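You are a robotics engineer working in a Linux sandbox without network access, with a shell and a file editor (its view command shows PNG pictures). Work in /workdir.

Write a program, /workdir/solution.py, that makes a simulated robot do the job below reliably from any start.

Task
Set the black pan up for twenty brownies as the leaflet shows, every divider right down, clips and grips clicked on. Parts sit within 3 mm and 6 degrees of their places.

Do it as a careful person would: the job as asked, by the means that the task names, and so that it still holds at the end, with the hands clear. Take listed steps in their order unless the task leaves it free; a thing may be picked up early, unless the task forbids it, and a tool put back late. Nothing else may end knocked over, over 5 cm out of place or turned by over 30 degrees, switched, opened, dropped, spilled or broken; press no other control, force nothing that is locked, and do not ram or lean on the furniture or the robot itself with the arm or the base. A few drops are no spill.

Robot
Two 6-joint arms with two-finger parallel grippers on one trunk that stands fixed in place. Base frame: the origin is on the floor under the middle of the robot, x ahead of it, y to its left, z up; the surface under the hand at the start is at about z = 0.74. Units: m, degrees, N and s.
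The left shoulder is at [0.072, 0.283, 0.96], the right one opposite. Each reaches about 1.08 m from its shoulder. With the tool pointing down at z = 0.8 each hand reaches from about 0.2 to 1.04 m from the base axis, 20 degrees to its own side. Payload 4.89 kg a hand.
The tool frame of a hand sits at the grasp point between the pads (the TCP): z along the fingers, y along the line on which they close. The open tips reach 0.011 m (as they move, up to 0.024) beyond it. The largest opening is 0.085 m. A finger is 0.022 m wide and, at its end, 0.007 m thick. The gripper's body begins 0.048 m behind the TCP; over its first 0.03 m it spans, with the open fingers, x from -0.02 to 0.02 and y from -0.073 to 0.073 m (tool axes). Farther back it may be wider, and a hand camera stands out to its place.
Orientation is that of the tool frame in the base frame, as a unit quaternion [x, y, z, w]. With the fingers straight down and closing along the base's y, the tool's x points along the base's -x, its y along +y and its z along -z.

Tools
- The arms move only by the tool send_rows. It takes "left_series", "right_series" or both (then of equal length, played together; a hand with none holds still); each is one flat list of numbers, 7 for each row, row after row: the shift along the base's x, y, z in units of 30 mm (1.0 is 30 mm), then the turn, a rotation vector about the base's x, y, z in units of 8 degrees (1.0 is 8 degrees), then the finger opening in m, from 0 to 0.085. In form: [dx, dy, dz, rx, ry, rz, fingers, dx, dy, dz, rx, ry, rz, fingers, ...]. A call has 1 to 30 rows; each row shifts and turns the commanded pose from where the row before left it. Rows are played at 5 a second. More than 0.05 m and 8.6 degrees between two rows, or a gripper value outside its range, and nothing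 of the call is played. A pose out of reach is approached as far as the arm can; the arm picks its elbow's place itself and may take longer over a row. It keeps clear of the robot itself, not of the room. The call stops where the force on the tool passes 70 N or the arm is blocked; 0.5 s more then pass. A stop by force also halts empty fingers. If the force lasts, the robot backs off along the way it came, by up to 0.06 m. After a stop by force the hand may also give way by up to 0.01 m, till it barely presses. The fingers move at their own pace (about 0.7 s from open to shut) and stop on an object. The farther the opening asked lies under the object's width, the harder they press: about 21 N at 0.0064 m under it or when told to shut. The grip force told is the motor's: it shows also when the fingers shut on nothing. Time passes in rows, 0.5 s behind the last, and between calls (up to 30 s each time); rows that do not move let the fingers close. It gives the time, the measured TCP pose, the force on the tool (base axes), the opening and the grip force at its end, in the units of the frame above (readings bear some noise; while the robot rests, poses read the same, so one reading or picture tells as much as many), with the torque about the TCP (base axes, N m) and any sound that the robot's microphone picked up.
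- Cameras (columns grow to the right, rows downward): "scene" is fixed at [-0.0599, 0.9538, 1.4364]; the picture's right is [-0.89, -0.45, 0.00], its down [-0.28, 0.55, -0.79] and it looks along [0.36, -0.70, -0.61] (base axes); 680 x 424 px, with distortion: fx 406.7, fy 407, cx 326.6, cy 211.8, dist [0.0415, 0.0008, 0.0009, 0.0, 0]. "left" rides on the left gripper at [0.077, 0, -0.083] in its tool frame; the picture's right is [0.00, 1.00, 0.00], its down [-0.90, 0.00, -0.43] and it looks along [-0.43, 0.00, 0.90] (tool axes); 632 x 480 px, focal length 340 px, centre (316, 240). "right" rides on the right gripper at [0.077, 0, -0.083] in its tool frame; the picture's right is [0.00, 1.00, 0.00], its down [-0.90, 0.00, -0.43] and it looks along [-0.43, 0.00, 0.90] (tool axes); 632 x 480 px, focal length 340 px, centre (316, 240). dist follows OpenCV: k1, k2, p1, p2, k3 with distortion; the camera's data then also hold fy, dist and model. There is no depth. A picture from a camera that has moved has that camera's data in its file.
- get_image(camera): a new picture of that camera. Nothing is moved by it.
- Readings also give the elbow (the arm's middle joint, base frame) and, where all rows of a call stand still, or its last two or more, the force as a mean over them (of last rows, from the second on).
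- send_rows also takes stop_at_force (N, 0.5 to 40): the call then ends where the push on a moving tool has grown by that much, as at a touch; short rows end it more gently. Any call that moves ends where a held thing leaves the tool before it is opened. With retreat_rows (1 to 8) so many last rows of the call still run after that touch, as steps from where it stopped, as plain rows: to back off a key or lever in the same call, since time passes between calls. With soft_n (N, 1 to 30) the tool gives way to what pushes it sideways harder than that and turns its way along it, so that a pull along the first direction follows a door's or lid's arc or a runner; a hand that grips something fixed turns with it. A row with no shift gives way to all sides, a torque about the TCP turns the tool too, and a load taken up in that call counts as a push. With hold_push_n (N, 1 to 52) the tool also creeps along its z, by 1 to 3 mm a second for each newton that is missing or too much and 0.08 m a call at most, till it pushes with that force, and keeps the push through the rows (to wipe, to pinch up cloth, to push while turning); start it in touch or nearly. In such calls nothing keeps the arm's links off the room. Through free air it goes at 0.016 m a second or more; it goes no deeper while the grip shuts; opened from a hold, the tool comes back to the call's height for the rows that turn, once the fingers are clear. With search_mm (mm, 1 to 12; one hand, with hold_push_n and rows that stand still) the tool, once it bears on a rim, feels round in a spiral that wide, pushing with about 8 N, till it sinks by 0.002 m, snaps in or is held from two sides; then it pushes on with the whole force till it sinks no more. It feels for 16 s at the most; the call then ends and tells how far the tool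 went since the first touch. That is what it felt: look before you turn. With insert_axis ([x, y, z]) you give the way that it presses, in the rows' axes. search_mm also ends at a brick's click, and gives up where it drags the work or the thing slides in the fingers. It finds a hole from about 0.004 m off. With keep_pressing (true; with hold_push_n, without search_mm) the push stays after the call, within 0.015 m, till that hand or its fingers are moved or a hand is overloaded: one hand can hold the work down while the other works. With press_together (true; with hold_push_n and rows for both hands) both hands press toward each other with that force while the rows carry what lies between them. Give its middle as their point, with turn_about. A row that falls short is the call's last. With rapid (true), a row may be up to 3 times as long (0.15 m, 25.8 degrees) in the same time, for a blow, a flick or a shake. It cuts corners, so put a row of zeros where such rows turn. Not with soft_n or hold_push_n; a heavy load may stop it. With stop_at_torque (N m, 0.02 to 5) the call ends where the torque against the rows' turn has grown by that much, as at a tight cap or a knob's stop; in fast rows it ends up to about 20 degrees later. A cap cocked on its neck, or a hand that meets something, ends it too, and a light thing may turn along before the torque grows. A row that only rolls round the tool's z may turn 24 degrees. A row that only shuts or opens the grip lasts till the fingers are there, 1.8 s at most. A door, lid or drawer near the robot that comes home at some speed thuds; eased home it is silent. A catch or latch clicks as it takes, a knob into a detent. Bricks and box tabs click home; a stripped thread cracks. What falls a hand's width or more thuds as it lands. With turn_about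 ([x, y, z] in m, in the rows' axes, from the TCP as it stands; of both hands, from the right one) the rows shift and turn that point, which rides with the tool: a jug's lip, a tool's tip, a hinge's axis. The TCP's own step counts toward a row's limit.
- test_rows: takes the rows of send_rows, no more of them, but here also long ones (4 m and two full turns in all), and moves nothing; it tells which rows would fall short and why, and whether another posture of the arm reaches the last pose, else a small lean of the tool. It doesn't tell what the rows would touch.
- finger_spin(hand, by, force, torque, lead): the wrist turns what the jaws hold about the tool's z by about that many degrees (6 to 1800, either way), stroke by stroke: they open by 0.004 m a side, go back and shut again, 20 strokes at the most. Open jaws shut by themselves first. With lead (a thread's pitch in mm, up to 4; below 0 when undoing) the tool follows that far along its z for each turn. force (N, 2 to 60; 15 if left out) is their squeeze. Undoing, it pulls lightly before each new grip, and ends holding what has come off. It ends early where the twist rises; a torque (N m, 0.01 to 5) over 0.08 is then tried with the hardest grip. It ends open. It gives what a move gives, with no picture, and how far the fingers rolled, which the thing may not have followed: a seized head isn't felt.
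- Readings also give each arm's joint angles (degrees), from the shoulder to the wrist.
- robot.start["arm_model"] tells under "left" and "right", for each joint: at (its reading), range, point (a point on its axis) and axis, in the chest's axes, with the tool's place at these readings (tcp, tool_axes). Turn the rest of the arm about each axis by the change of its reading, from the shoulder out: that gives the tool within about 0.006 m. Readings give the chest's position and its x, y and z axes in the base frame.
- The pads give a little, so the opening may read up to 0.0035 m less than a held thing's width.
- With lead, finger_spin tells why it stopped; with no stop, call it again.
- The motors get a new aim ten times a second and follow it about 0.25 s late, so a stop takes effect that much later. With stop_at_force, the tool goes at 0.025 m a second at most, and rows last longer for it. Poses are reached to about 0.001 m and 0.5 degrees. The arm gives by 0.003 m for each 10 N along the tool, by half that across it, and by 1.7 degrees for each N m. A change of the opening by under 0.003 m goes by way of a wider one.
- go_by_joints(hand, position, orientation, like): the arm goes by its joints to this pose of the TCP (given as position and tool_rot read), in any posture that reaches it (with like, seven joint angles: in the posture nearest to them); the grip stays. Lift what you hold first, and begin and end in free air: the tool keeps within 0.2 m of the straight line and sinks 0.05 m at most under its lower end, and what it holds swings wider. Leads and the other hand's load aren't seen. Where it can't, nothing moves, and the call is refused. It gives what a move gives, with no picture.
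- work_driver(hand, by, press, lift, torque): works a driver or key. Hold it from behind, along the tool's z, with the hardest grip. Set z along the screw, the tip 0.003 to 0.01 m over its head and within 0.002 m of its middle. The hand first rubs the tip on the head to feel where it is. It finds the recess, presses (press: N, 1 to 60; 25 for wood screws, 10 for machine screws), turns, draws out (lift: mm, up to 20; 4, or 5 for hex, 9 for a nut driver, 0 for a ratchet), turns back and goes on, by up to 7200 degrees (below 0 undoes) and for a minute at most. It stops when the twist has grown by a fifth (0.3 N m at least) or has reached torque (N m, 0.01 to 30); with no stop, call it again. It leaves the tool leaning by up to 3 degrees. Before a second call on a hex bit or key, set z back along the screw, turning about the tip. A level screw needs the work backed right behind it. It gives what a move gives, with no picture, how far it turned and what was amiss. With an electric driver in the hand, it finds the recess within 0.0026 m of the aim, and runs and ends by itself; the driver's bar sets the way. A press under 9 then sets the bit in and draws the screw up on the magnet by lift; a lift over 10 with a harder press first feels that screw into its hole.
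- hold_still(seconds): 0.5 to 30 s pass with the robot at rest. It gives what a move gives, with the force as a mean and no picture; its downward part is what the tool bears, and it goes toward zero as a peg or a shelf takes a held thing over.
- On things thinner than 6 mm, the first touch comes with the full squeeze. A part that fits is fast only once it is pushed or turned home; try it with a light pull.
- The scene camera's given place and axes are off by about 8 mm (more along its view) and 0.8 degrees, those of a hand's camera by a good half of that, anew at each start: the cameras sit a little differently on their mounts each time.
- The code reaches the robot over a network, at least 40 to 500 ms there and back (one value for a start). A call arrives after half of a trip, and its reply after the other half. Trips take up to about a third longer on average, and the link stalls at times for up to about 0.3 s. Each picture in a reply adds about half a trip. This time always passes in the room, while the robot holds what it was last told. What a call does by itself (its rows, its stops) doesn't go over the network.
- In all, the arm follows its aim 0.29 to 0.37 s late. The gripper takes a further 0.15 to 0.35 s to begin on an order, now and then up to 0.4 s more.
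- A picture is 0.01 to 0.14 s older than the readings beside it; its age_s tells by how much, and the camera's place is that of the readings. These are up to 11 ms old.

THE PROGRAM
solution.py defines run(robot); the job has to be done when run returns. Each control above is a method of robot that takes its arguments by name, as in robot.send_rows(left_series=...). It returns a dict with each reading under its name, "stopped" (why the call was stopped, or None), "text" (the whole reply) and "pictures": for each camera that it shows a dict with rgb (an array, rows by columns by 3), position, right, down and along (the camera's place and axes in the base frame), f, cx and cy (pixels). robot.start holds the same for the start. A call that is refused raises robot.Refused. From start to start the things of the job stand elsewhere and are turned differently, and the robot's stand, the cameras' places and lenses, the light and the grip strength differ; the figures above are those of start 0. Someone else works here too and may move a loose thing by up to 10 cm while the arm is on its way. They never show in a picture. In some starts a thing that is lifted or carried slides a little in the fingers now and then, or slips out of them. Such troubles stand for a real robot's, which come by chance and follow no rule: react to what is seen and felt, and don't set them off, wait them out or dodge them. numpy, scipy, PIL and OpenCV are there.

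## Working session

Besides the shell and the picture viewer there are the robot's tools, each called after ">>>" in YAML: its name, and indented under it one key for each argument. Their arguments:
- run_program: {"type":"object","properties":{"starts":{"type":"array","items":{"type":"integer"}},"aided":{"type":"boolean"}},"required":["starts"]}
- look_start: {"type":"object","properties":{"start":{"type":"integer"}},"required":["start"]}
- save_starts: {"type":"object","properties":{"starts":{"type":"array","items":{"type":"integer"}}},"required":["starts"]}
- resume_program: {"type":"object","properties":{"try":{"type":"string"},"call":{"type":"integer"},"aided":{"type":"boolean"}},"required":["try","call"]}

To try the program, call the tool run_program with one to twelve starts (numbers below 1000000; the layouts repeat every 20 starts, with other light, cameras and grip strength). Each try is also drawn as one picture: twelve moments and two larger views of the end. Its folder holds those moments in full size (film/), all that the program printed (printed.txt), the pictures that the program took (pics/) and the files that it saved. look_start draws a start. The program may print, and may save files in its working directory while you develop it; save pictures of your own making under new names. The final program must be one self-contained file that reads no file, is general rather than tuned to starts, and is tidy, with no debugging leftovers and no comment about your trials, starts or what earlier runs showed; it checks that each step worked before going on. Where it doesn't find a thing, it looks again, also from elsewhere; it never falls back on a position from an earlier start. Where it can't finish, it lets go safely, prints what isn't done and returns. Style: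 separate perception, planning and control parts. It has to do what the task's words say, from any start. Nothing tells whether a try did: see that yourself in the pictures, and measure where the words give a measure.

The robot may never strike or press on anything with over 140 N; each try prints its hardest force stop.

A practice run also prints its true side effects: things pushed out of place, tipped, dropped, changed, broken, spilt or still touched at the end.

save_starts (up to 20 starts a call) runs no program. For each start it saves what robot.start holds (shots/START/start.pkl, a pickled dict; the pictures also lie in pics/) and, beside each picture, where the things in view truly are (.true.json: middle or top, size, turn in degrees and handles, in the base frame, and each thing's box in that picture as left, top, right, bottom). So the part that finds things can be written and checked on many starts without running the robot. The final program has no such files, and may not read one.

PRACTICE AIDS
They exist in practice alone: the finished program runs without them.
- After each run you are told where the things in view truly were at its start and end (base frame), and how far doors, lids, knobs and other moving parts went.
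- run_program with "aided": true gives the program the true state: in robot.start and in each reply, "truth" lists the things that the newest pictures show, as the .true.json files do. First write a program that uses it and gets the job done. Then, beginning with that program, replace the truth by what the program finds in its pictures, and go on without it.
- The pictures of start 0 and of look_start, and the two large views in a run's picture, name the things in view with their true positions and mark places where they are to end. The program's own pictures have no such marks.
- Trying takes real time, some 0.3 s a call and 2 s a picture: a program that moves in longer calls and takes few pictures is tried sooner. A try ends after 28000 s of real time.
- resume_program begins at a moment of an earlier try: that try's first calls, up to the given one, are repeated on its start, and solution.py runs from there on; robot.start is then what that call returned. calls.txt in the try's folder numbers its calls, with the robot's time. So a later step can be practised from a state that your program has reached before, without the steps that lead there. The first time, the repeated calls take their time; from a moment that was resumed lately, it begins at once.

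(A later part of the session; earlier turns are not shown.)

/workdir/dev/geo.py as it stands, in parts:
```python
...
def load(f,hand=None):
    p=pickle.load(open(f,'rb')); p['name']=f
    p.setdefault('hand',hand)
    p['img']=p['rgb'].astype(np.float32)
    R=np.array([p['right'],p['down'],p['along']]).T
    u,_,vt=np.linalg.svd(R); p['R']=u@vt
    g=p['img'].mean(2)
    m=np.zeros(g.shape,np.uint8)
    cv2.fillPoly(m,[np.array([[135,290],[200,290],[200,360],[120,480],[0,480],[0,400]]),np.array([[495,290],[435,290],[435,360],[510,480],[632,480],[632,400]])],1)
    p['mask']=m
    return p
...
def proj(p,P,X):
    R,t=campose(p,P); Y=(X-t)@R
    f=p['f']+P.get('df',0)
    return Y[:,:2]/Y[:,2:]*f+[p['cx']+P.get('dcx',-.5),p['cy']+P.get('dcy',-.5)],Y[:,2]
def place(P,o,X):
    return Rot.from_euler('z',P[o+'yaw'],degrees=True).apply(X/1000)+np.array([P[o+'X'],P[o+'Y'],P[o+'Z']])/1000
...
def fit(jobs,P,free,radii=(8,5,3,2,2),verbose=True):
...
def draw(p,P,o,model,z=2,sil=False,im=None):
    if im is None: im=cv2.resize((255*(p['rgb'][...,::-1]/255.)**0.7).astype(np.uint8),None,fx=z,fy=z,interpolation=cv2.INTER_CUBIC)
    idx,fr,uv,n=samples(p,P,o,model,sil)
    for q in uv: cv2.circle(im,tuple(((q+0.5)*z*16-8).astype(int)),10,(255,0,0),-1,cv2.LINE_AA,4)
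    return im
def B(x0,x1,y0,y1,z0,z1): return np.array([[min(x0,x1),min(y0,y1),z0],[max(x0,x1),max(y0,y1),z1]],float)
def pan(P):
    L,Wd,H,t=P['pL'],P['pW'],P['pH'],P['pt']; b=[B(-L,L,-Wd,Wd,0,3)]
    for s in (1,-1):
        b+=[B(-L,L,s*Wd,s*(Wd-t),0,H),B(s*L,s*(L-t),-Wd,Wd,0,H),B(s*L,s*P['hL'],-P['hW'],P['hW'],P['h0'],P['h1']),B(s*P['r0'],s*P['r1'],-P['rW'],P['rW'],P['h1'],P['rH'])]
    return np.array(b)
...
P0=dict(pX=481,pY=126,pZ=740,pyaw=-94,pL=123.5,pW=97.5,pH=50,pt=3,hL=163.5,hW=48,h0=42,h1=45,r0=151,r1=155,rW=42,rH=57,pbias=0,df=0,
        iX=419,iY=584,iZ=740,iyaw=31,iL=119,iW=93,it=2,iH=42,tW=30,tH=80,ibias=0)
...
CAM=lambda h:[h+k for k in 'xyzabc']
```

View /workdir/dev/v.png

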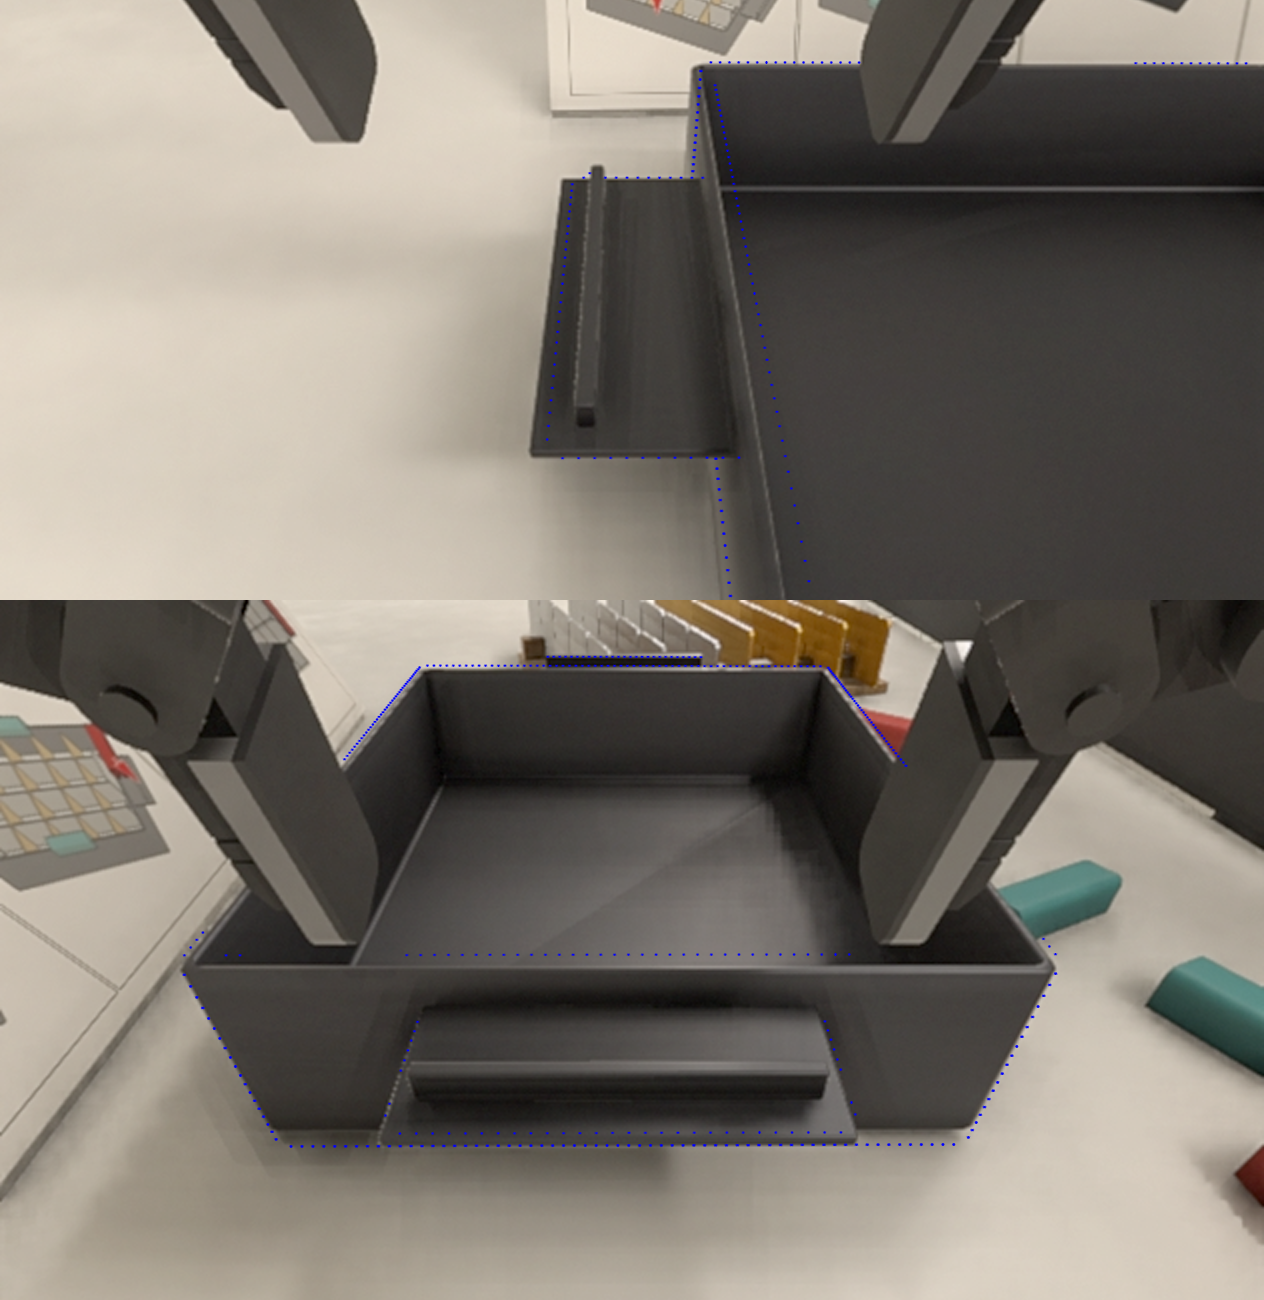

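```bash
cd /workdir/dev; cat > g1.py <<'E'
from geo import *
V=[load(f) for f in sorted(glob.glob('../runs/005*/pan_*.pkl'))]
V2=[load(f,'left') for f in sorted(glob.glob('../runs/003*/pan_*.pkl'))]
P=dict(P0); P.update(pH=54,h0=45,h1=47,hW=45,lefty=-2,leftx=-1.5,leftz=-2,rightz=4,righty=1)
jobs=[(p,'p',pan,1,True) for p in V+V2]
G=['pX','pY','pyaw','pL','pH','hW','h0','h1']
fit(jobs,P,G+CAM('left')+CAM('right'),(6,4,3),False)
fit(jobs,P,G+['pZ','pW','hL','pbias']+CAM('left')+CAM('right'),(3,2,2))
pickle.dump(P,open('P.pkl','wb'))
cv2.imwrite('v.png',np.vstack([draw(V2[0],P,'p',pan)[::-1,::-1][200:800],draw(V2[2],P,'p',pan)[::-1,::-1][:700]]))
P2=dict(P); P2.update(dcx=-.5,dcy=-.5)
fit(jobs,P2,G+['pZ','pW','hL','pbias','df','dcx','dcy']+CAM('left')+CAM('right'),(2,2),False)
E
time python3 g1.py
```

```text
{'pX': 480.99, 'pY': 126.06, 'pyaw': -93.95, 'pL': 123.49, 'pH': 55.95, 'hW': 44.76, 'h0': 42.98, 'h1': 47.34, 'leftx': -1.62, 'lefty': -3.22, 'leftz': -0.92, 'lefta': -0.39, 'leftb': -0.26, 'leftc': -0.0, 'rightx': -0.76, 'righty': 0.97, 'rightz': 5.81, 'righta': -0.26, 'rightb': 0.05, 'rightc': -0.09}
tart0/pan_left_0.pkl p 383 med|e| 0.17 mean 0.06
tart0/pan_left_1.pkl p 260 med|e| 0.31 mean -0.18
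art0/pan_left_10.pkl p 285 med|e| 0.39 mean -0.19
art0/pan_left_11.pkl p 265 med|e| 0.25 mean -0.11
tart0/pan_left_2.pkl p 286 med|e| 0.34 mean -0.19
tart0/pan_left_3.pkl p 284 med|e| 0.18 mean -0.09
tart0/pan_left_4.pkl p 268 med|e| 0.22 mean 0.12
tart0/pan_left_5.pkl p 286 med|e| 0.46 mean -0.33
tart0/pan_left_6.pkl p 257 med|e| 0.39 mean 0.04
tart0/pan_left_7.pkl p 285 med|e| 0.12 mean 0.04
tart0/pan_left_8.pkl p 268 med|e| 0.14 mean 0.08
tart0/pan_left_9.pkl p 286 med|e| 0.08 mean 0.01
art0/pan_right_0.pkl p 362 med|e| 0.55 mean -0.55
art0/pan_right_1.pkl p 266 med|e| 0.46 mean 0.26
art0/pan_right_2.pkl p 263 med|e| 0.53 mean -0.36
art0/pan_right_3.pkl p 289 med|e| 0.07 mean 0.01
art0/pan_right_4.pkl p 269 med|e| 0.22 mean 0.15
art0/pan_right_5.pkl p 284 med|e| 0.15 mean 0.08
art0/pan_right_6.pkl p 265 med|e| 0.11 mean 0.00
art0/pan_right_7.pkl p 292 med|e| 0.13 mean 0.07
art0/pan_right_8.pkl p 259 med|e| 0.48 mean -0.17
art0/pan_right_9.pkl p 267 med|e| 0.54 mean 0.30
003_start0/pan_a.pkl p 148 med|e| 0.24 mean 0.22
003_start0/pan_b.pkl p 144 med|e| 0.49 mean -0.49
003_start0/pan_c.pkl p 240 med|e| 0.69 mean -0.44
003_start0/pan_d.pkl p 89 med|e| 0.21 mean 0.11
003_start0/pan_e.pkl p 108 med|e| 1.95 mean -1.95
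{'pX': 480.98, 'pY': 126.21, 'pyaw': -94.09, 'pL': 123.14, 'pH': 58.5, 'hW': 44.82, 'h0': 47.24, 'h1': 49.17, 'pZ': 736.97, 'pW': 97.21, 'hL': 163.51, 'pbias': -0.02, 'leftx': -1.29, 'lefty': -2.19, 'leftz': 0.31, 'lefta': -0.19, 'leftb': -0.32, 'leftc': 0.13, 'rightx': -0.66, 'righty': 0.89, 'rightz': 7.03, 'righta': -0.26, 'rightb': 0.04, 'rightc': 0.04}
{'pX': 481.08, 'pY': 126.41, 'pyaw': -94.22, 'pL': 122.71, 'pH': 58.89, 'hW': 44.46, 'h0': 47.83, 'h1': 49.29, 'pZ': 736.9, 'pW': 96.25, 'hL': 162.98, 'pbias': 0.39, 'df': -2.02, 'dcx': -0.24, 'dcy': -1.5, 'leftx': -0.9, 'lefty': -1.97, 'leftz': 2.08, 'lefta': 0.01, 'leftb': -0.38, 'leftc': 0.22, 'rightx': -0.54, 'righty': 1.3, 'rightz': 9.1, 'righta': -0.11, 'rightb': -0.12, 'rightc': 0.15}
real	0m21.457s
user	0m30.528s
sys	0m0.240s
```

View /workdir/dev/v.png

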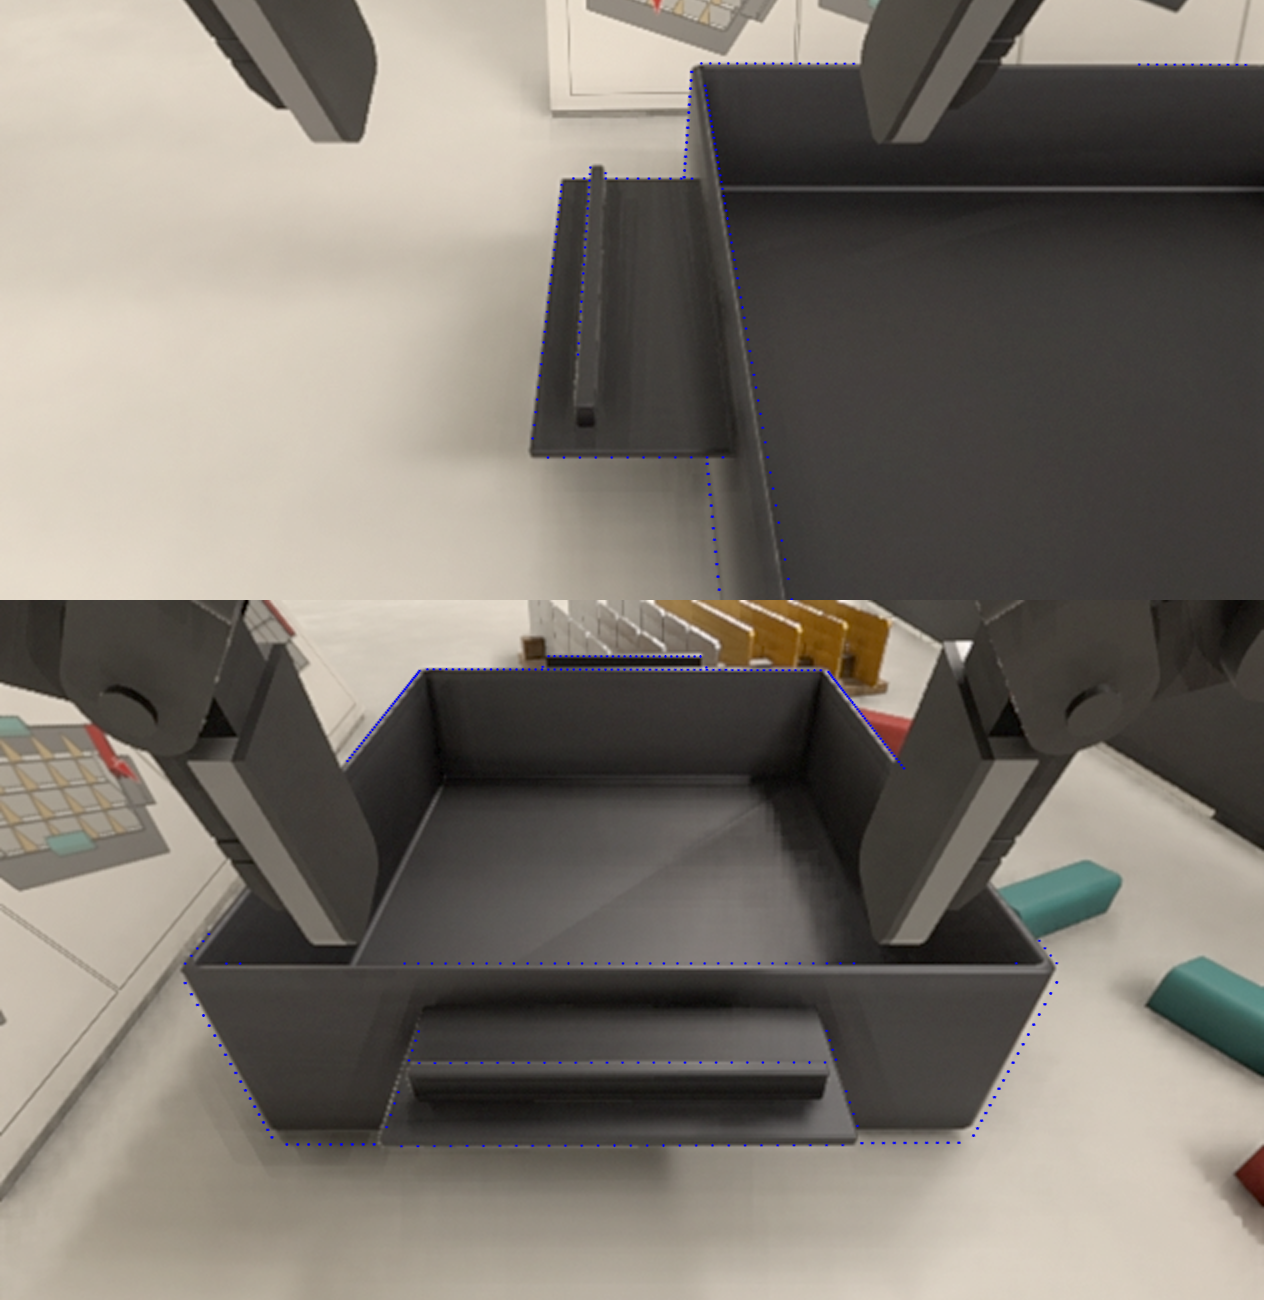

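```bash
cd /workdir/dev; cat > g1.py <<'E'
import geo
from geo import *
V=[load(f) for f in sorted(glob.glob('../runs/005*/pan_*.pkl'))]
V2=[load(f,'left') for f in sorted(glob.glob('../runs/003*/pan_*.pkl')+glob.glob('../runs/002*/pan_*.pkl'))]
def pan2(P):
    b=pan(P); b[b[:,0,2]==0,0,2]=P['zb']; b[0,1,2]=P['zb']+1; return b
old=geo.box_edges
def be(b):
    S=old(b); v=S[:,0,2]!=S[:,1,2]; S[v,1]=S[v,0]+[0,0,0.1]; return S
geo.box_edges=be
G=['pX','pY','pyaw','pL','pH','hW','h0','h1','zb','pW','hL']
import copy
for mode in ('cam','tcp','mix'):
    P=pickle.load(open('P.pkl','rb')); P.update(pZ=740,pH=55.5,h0=44,h1=46,zb=1.5,rH=56)
    VV=[dict(p) for p in V+V2]
    for h in ('left','right'):
        vs=[p for p in VV if p['hand']==h]
        for p in vs:
            if 'last' in p: p['tcp']=np.array(p['last'][h+'_position']); p['q']=p['last'][h+'_tool_rot']
        off=np.mean([(p['position']-p['tcp'])@p['R'] for p in vs],0); print(h,off*1000,np.std([(p['position']-p['tcp'])@p['R'] for p in vs],0)*1000)
        for p in vs:
            alt=p['tcp']+p['R']@off
            p['position']={'cam':p['position'],'tcp':alt,'mix':(alt+p['position'])/2}[mode]
    jobs=[(p,'p',pan2,1,True) for p in VV]
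    M,E=fit(jobs,P,G+['pbias']+CAM('left')+CAM('right'),(4,3,2,2),False)
    e=np.concatenate(E); print(mode,'median',np.median(abs(e)),'p80',np.percentile(abs(e),80))
    if mode=='cam': pickle.dump(P,open('P1.pkl','wb'))
P=pickle.load(open('P1.pkl','rb'))
cv2.imwrite('v.png',np.vstack([draw(V2[3],P,'p',pan2)[::-1,::-1][200:800],draw(V2[6],P,'p',pan2)[::-1,::-1][:700]]))
E
time python3 g1.py
```

```text
left [   0.26  -34.15 -106.59] [0.57 0.61 0.32]
right [   0.04  -33.38 -108.85] [0.36 0.29 0.2 ]
{'pX': 480.99, 'pY': 126.2, 'pyaw': -94.08, 'pL': 123.87, 'pH': 55.58, 'hW': 45.2, 'h0': 44.25, 'h1': 46.83, 'zb': 3.34, 'pW': 97.84, 'hL': 163.81, 'pbias': -0.64, 'leftx': -1.7, 'lefty': -2.0, 'leftz': -0.22, 'lefta': -0.15, 'leftb': -0.24, 'leftc': 0.13, 'rightx': -0.78, 'righty': 0.92, 'rightz': 6.5, 'righta': -0.26, 'rightb': 0.05, 'rightc': 0.04}
cam median 0.2625874611024932 p80 0.5429117705930058
left [   0.26  -34.15 -106.59] [0.57 0.61 0.32]
right [   0.04  -33.38 -108.85] [0.36 0.29 0.2 ]
{'pX': 480.81, 'pY': 125.62, 'pyaw': -94.14, 'pL': 123.83, 'pH': 56.13, 'hW': 45.23, 'h0': 45.81, 'h1': 47.52, 'zb': 4.67, 'pW': 97.86, 'hL': 163.68, 'pbias': -0.77, 'leftx': -1.96, 'lefty': -1.49, 'leftz': -0.46, 'lefta': -0.11, 'leftb': -0.23, 'leftc': 0.19, 'rightx': -0.43, 'righty': 1.47, 'rightz': 6.09, 'righta': -0.15, 'rightb': -0.02, 'rightc': 0.09}
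tcp median 0.1581933168314395 p80 0.2960867726196641
left [   0.26  -34.15 -106.59] [0.57 0.61 0.32]
right [   0.04  -33.38 -108.85] [0.36 0.29 0.2 ]
{'pX': 480.9, 'pY': 125.91, 'pyaw': -94.12, 'pL': 123.75, 'pH': 55.8, 'hW': 45.13, 'h0': 45.1, 'h1': 47.1, 'zb': 4.0, 'pW': 97.76, 'hL': 163.66, 'pbias': -0.57, 'leftx': -1.82, 'lefty': -1.72, 'leftz': -0.28, 'lefta': -0.12, 'leftb': -0.24, 'leftc': 0.17, 'rightx': -0.59, 'righty': 1.18, 'rightz': 6.33, 'righta': -0.21, 'rightb': 0.01, 'rightc': 0.07}
mix median 0.18049793467100117 p80 0.35886650202706466
real	0m35.622s
user	0m46.817s
sys	0m0.312s
```

View /workdir/dev/v.png

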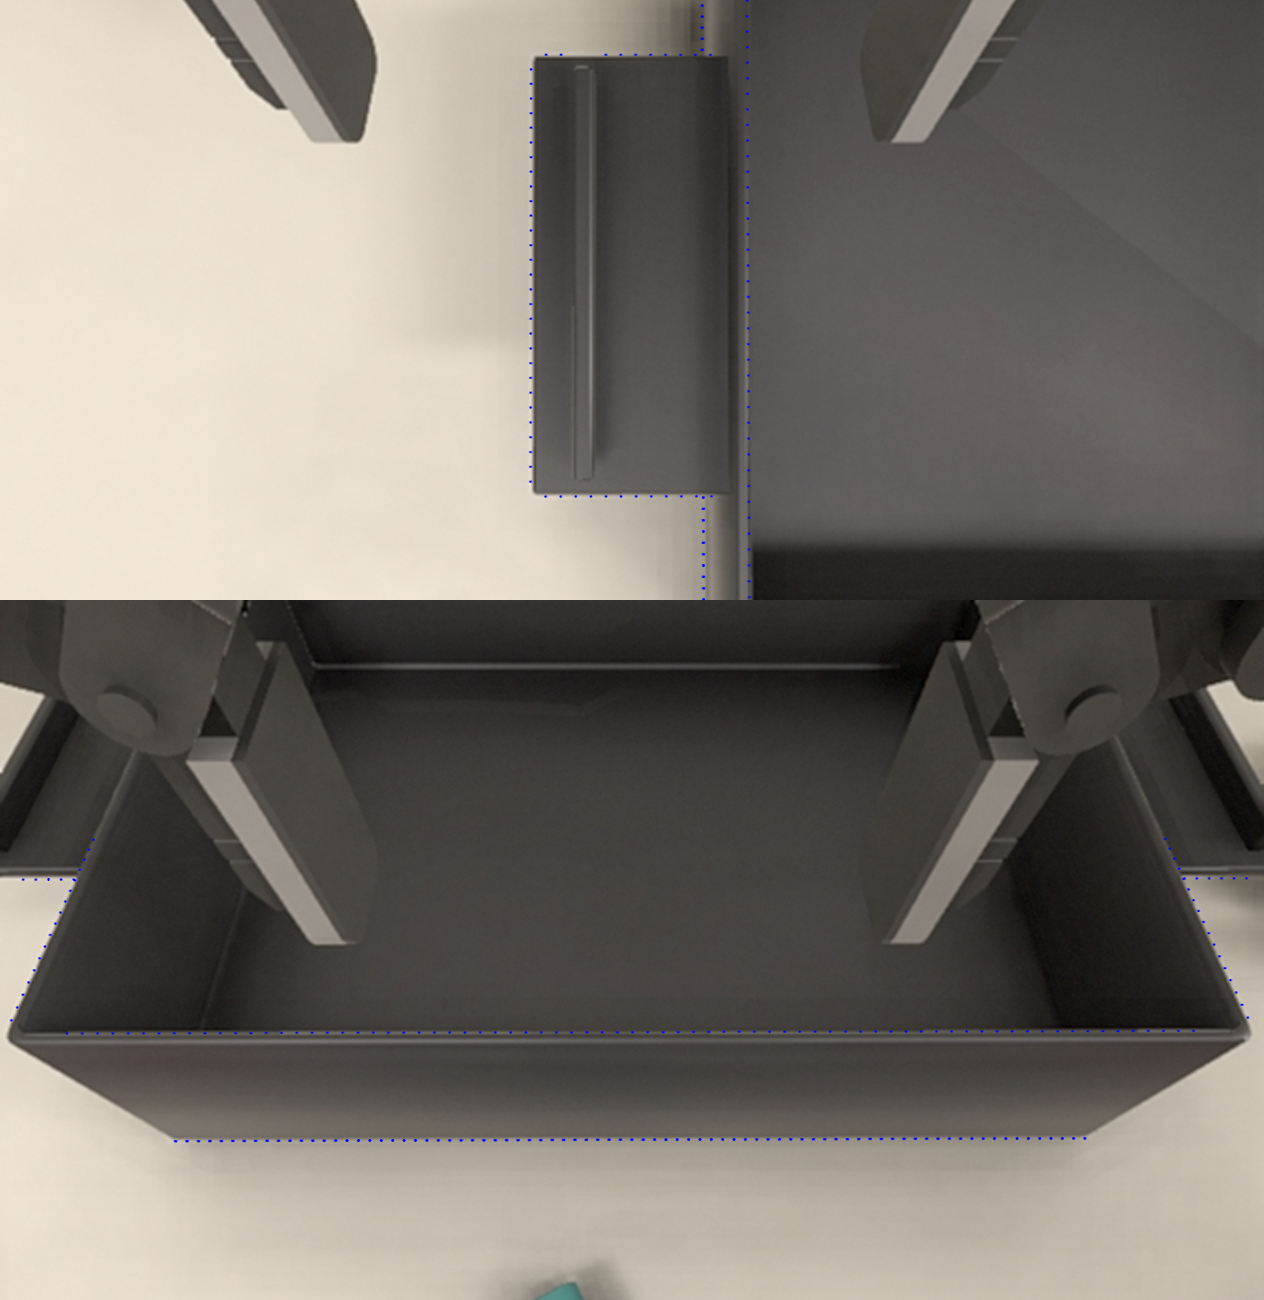

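```bash
cd /workdir/dev; python3 - <<'E'
s=open('geo.py').read()
s=s.replace("    g=p['img'].mean(2)\n","""    g=p['img'].mean(2)
    if 'last' in p: p['tcp']=np.array(p['last'][p['hand']+'_position'])
    p['position']=np.array(p['tcp'])+p['R']@np.array([0,-0.0338,-0.1077])
""")
s+='''
def tri(obs,P,o):
    """obs: list of (view, x, y) in turned-picture pixels -> point in the object's frame"""
    def res(X): return np.concatenate([proj(p,P,place(P,o,X[None]))[0][0]-[631-x,479-y] for p,x,y in obs])
    s=least_squares(res,np.array([0,0,40.])); return s.x,np.abs(s.fun).max()
def ortho(p,P,o,origin,U,Vv,w,h,res=0.1,gam=0.7):
    u,v=np.meshgrid(np.arange(0,w,res),np.arange(0,h,res))
    X=np.array(origin)+u.reshape(-1,1)*np.array(U)+v.reshape(-1,1)*np.array(Vv)
    q,_=proj(p,P,place(P,o,X)); q=q.reshape(*u.shape,2).astype(np.float32)
    im=cv2.remap(p['rgb'][...,::-1].copy(),q[...,0],q[...,1],cv2.INTER_CUBIC)
    im=(255*(im/255.)**gam).astype(np.uint8)
    u0=np.dot(origin,U); v0=np.dot(origin,Vv)
    for k in range(int(np.ceil(u0)),int(u0+w)):
        x=int(round((k-u0)/res)); cv2.line(im,(x,0),(x,12 if k%5==0 else 5),(255,0,0),1)
        if k%5==0:
            im[::12,min(x,im.shape[1]-1)]=(255,0,0)
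            if k%10==0 or res<0.1: cv2.putText(im,str(int(k*sum(U))),(x-10,25),0,0.4,(255,0,0),1)
    for k in range(int(np.ceil(v0)),int(v0+h)):
        y=int(round((k-v0)/res)); cv2.line(im,(0,y),(12 if k%5==0 else 5,y),(255,0,0),1)
        if k%5==0: im[min(y,im.shape[0]-1),::12]=(255,0,0); cv2.putText(im,str(int(k*sum(Vv))),(14,y+4),0,0.4,(255,0,0),1)
    return im
def sheet(ims,cols,name='v.png'):
    H=max(i.shape[0] for i in ims); W=max(i.shape[1] for i in ims)
    ims=[cv2.copyMakeBorder(i,0,H-i.shape[0]+2,0,W-i.shape[1]+2,0) for i in ims]
    while len(ims)%cols: ims.append(ims[0]*0)
    cv2.imwrite(name,np.vstack([np.hstack(ims[i:i+cols]) for i in range(0,len(ims),cols)]))
'''
open('geo.py','w').write(s)
E
cat > g2.py <<'E'
import geo
from geo import *
V=[load(f) for f in sorted(glob.glob('../runs/005*/pan_*.pkl'))]
V2=[load(f,'left') for f in sorted(glob.glob('../runs/003*/pan_*.pkl')+glob.glob('../runs/002*/pan_*.pkl'))]
VI=[load(f,'left') for f in sorted(glob.glob('../runs/003*/ins_*.pkl')+glob.glob('../runs/002*/ins_*.pkl'))]
def pan2(P):
    b=pan(P); b[b[:,0,2]==0,0,2]=P['zb']; b[0,1,2]=P['zb']+1; return b
old=geo.box_edges
def be(b):
    S=old(b); v=S[:,0,2]!=S[:,1,2]; S[v,1]=S[v,0]+[0,0,0.1]; return S
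geo.box_edges=be
G=['pX','pY','pyaw','pL','pH','hW','h0','h1','zb','pW','hL']
P=pickle.load(open('P1.pkl','rb')); P['leftz']+=1; P['rightz']-=1
fit([(p,'p',pan2,1,True) for p in V+V2],P,G+['pbias']+CAM('left')+CAM('right'),(3,2,2,2),False)
geo.box_edges=old
J=[(p,'i',insert,0,True) for p in VI]
fit(J,P,['iX','iY','iyaw','iH','tW'],(6,4,3),False)
fit(J,P,['iX','iY','iZ','iyaw','iH','tW','tH','iL','iW','it','ibias'],(3,2,2))
pickle.dump(P,open('P2.pkl','wb'))
N={p['name'].split('/')[-1][:-4]:p for p in V2+VI}
sheet([ortho(N['ins_a'],P,'i',[117,100,85],[0,-1,0],[0,0,-1],125,88,0.1,1),
       np.hstack([ortho(N['ins_d'],P,'i',[125,60,42],[0,-1,0],[-1,0,0],30,20,0.05,1),ortho(N['ins_c'],P,'i',[111,60,47],[0,-1,0],[0,0,-1],30,20,0.05,1)])],1)
E
time python3 g2.py
```

```text
{'pX': 480.81, 'pY': 125.62, 'pyaw': -94.14, 'pL': 123.83, 'pH': 56.13, 'hW': 45.23, 'h0': 45.81, 'h1': 47.51, 'zb': 4.67, 'pW': 97.85, 'hL': 163.68, 'pbias': -0.77, 'leftx': -1.71, 'lefty': -1.84, 'leftz': 0.66, 'lefta': -0.11, 'leftb': -0.23, 'leftc': 0.19, 'rightx': -0.39, 'righty': 1.88, 'rightz': 4.95, 'righta': -0.15, 'rightb': -0.02, 'rightc': 0.09}
{'iX': 419.51, 'iY': 584.03, 'iyaw': 30.79, 'iH': 39.89, 'tW': 25.96}
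2_start0/ins_obl.pkl i 396 med|e| 0.17 mean -0.01
2_start0/ins_top.pkl i 277 med|e| 0.32 mean -0.25
003_start0/ins_a.pkl i 155 med|e| 0.16 mean 0.08
003_start0/ins_b.pkl i 150 med|e| 0.46 mean -0.04
003_start0/ins_c.pkl i 100 med|e| 0.59 mean 0.00
003_start0/ins_d.pkl i 214 med|e| 0.27 mean -0.07
003_start0/ins_e.pkl i 171 med|e| 0.30 mean -0.20
{'iX': 419.5, 'iY': 584.15, 'iZ': 740.94, 'iyaw': 30.78, 'iH': 38.86, 'tW': 25.75, 'tH': 76.59, 'iL': 118.97, 'iW': 92.71, 'it': 2.54, 'ibias': 0.12}
real	0m12.648s
user	0m16.558s
sys	0m0.443s
```

View /workdir/dev/v.png

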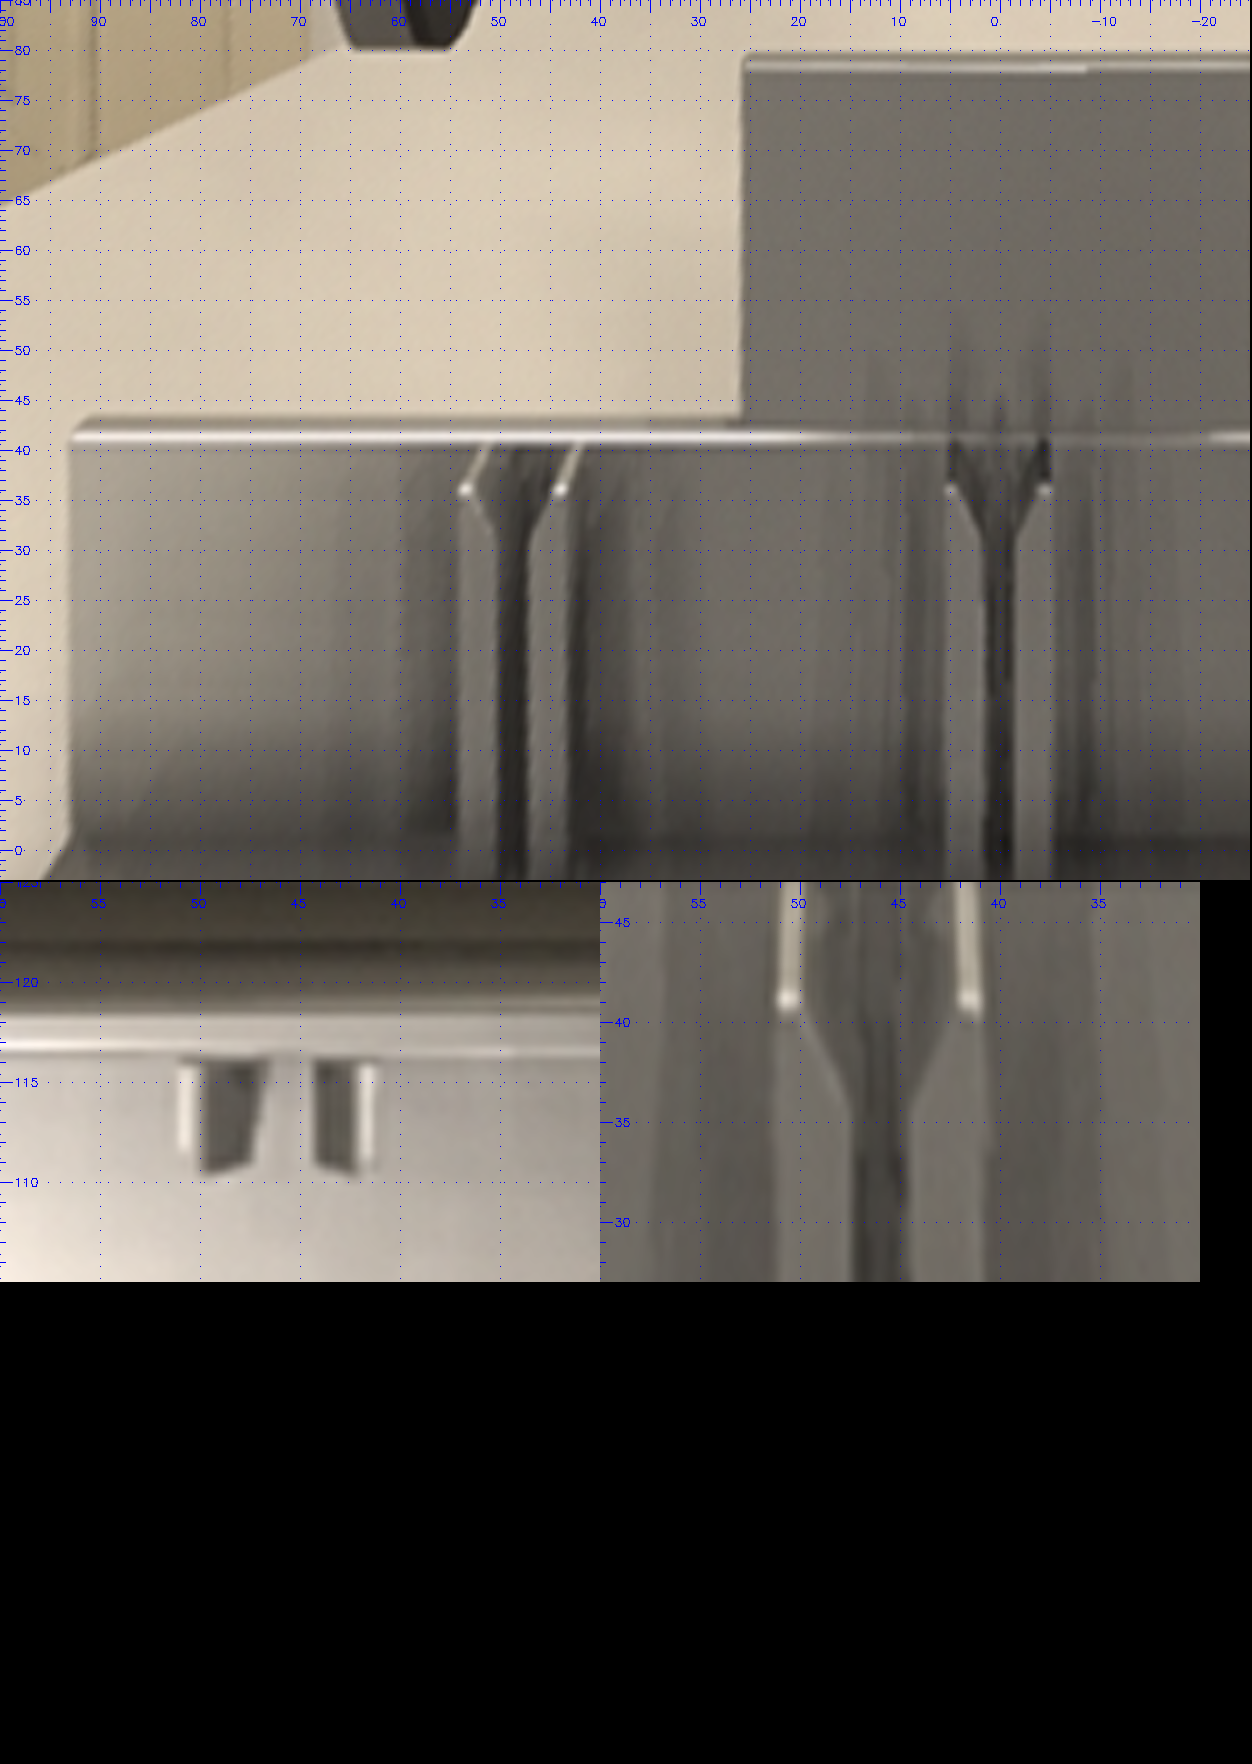

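```bash
cd /workdir/dev; cat > g3.py <<'E'
from geo import *
P=pickle.load(open('P2.pkl','rb'))
L=lambda n,h:load(glob.glob('../runs/00[23]*/'+n+'.pkl')[0],h)
N={n:L(n,'left') for n in 'pan_a pan_b pan_c pan_d pan_e ins_e ins_b ins_d grip_a grip_b clip_b'.split()}
sheet([ortho(N['pan_b'],P,'p',[-168,-52,55],[1,0,0],[0,1,0],52,22,0.08,.45),ortho(N['pan_b'],P,'p',[-168,30,55],[1,0,0],[0,1,0],52,22,0.08,.45),
 ortho(N['pan_a'],P,'p',[-168,-42,62],[1,0,0],[0,0,-1],52,22,0.08,.45),ortho(N['pan_c'],P,'p',[-155,-52,62],[0,1,0],[0,0,-1],52,22,0.08,.45),
 ortho(N['pan_d'],P,'p',[-20,-110,56],[1,0,0],[0,1,0],52,22,0.08,.45),ortho(N['ins_e'],P,'i',[100,0,80],[1,0,0],[0,1,0],52,40,0.08,1)],2)
E
python3 g3.py; cp v.png v1.png
cat > g4.py <<'E'
from geo import *
P=pickle.load(open('P2.pkl','rb'))
L=lambda n,h:load(glob.glob('../runs/00[23]*/'+n+'.pkl')[0],h)
N={n:L(n,'right') for n in 'hold_a hold_b hold_c hold_d hold_top hold_obl'.split()}
P.update(oX=405,oY=-206,oZ=740,oyaw=-77,pitch=33,oH=48,sL=92,lL=115,bL=80,bW=118,bH=8)
def holder(P):
    b=[B(-P['bL'],P['bL'],-P['bW'],P['bW'],0,P['bH'])]
    for k in range(-3,4):
        l=P['lL'] if k>0 else P['sL']; b.append(B(-l,l,k*P['pitch']-1,k*P['pitch']+1,8,P['oH']))
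    return np.array(b)
J=[(p,'o',holder,0,False) for p in N.values()]
fit(J,P,['oX','oY','oyaw'],(4,3,2),False)
fit(J,P,['oX','oY','oyaw','pitch','oH','sL','lL','bL','bW','bH'],(2,2,1.5))
pickle.dump(P,open('P3.pkl','wb'))
sheet([ortho(N['hold_a'],P,'o',[-5,32,55],[1,0,0],[0,0,-1],128,50,0.1,.8),ortho(N['hold_a'],P,'o',[-5,-1,55],[1,0,0],[0,0,-1],128,50,0.1,.8),
  ortho(N['hold_d'],P,'o',[0,-125,22],[0,1,0],[1,0,0],256,90,0.2,.7)],1)
E
python3 g4.py
```

```text
{'oX': 404.97, 'oY': -205.59, 'oyaw': -76.58}
03_start0/hold_a.pkl o 394 med|e| 0.16 mean -0.10
03_start0/hold_b.pkl o 335 med|e| 0.22 mean -0.02
03_start0/hold_c.pkl o 629 med|e| 0.20 mean 0.04
03_start0/hold_d.pkl o 732 med|e| 0.20 mean -0.00
_start0/hold_top.pkl o 740 med|e| 0.20 mean 0.02
_start0/hold_obl.pkl o 643 med|e| 0.35 mean 0.06
{'oX': 404.97, 'oY': -205.61, 'oyaw': -76.58, 'pitch': 33.01, 'oH': 47.97, 'sL': 91.72, 'lL': 115.1, 'bL': 79.58, 'bW': 117.48, 'bH': 7.92}
```

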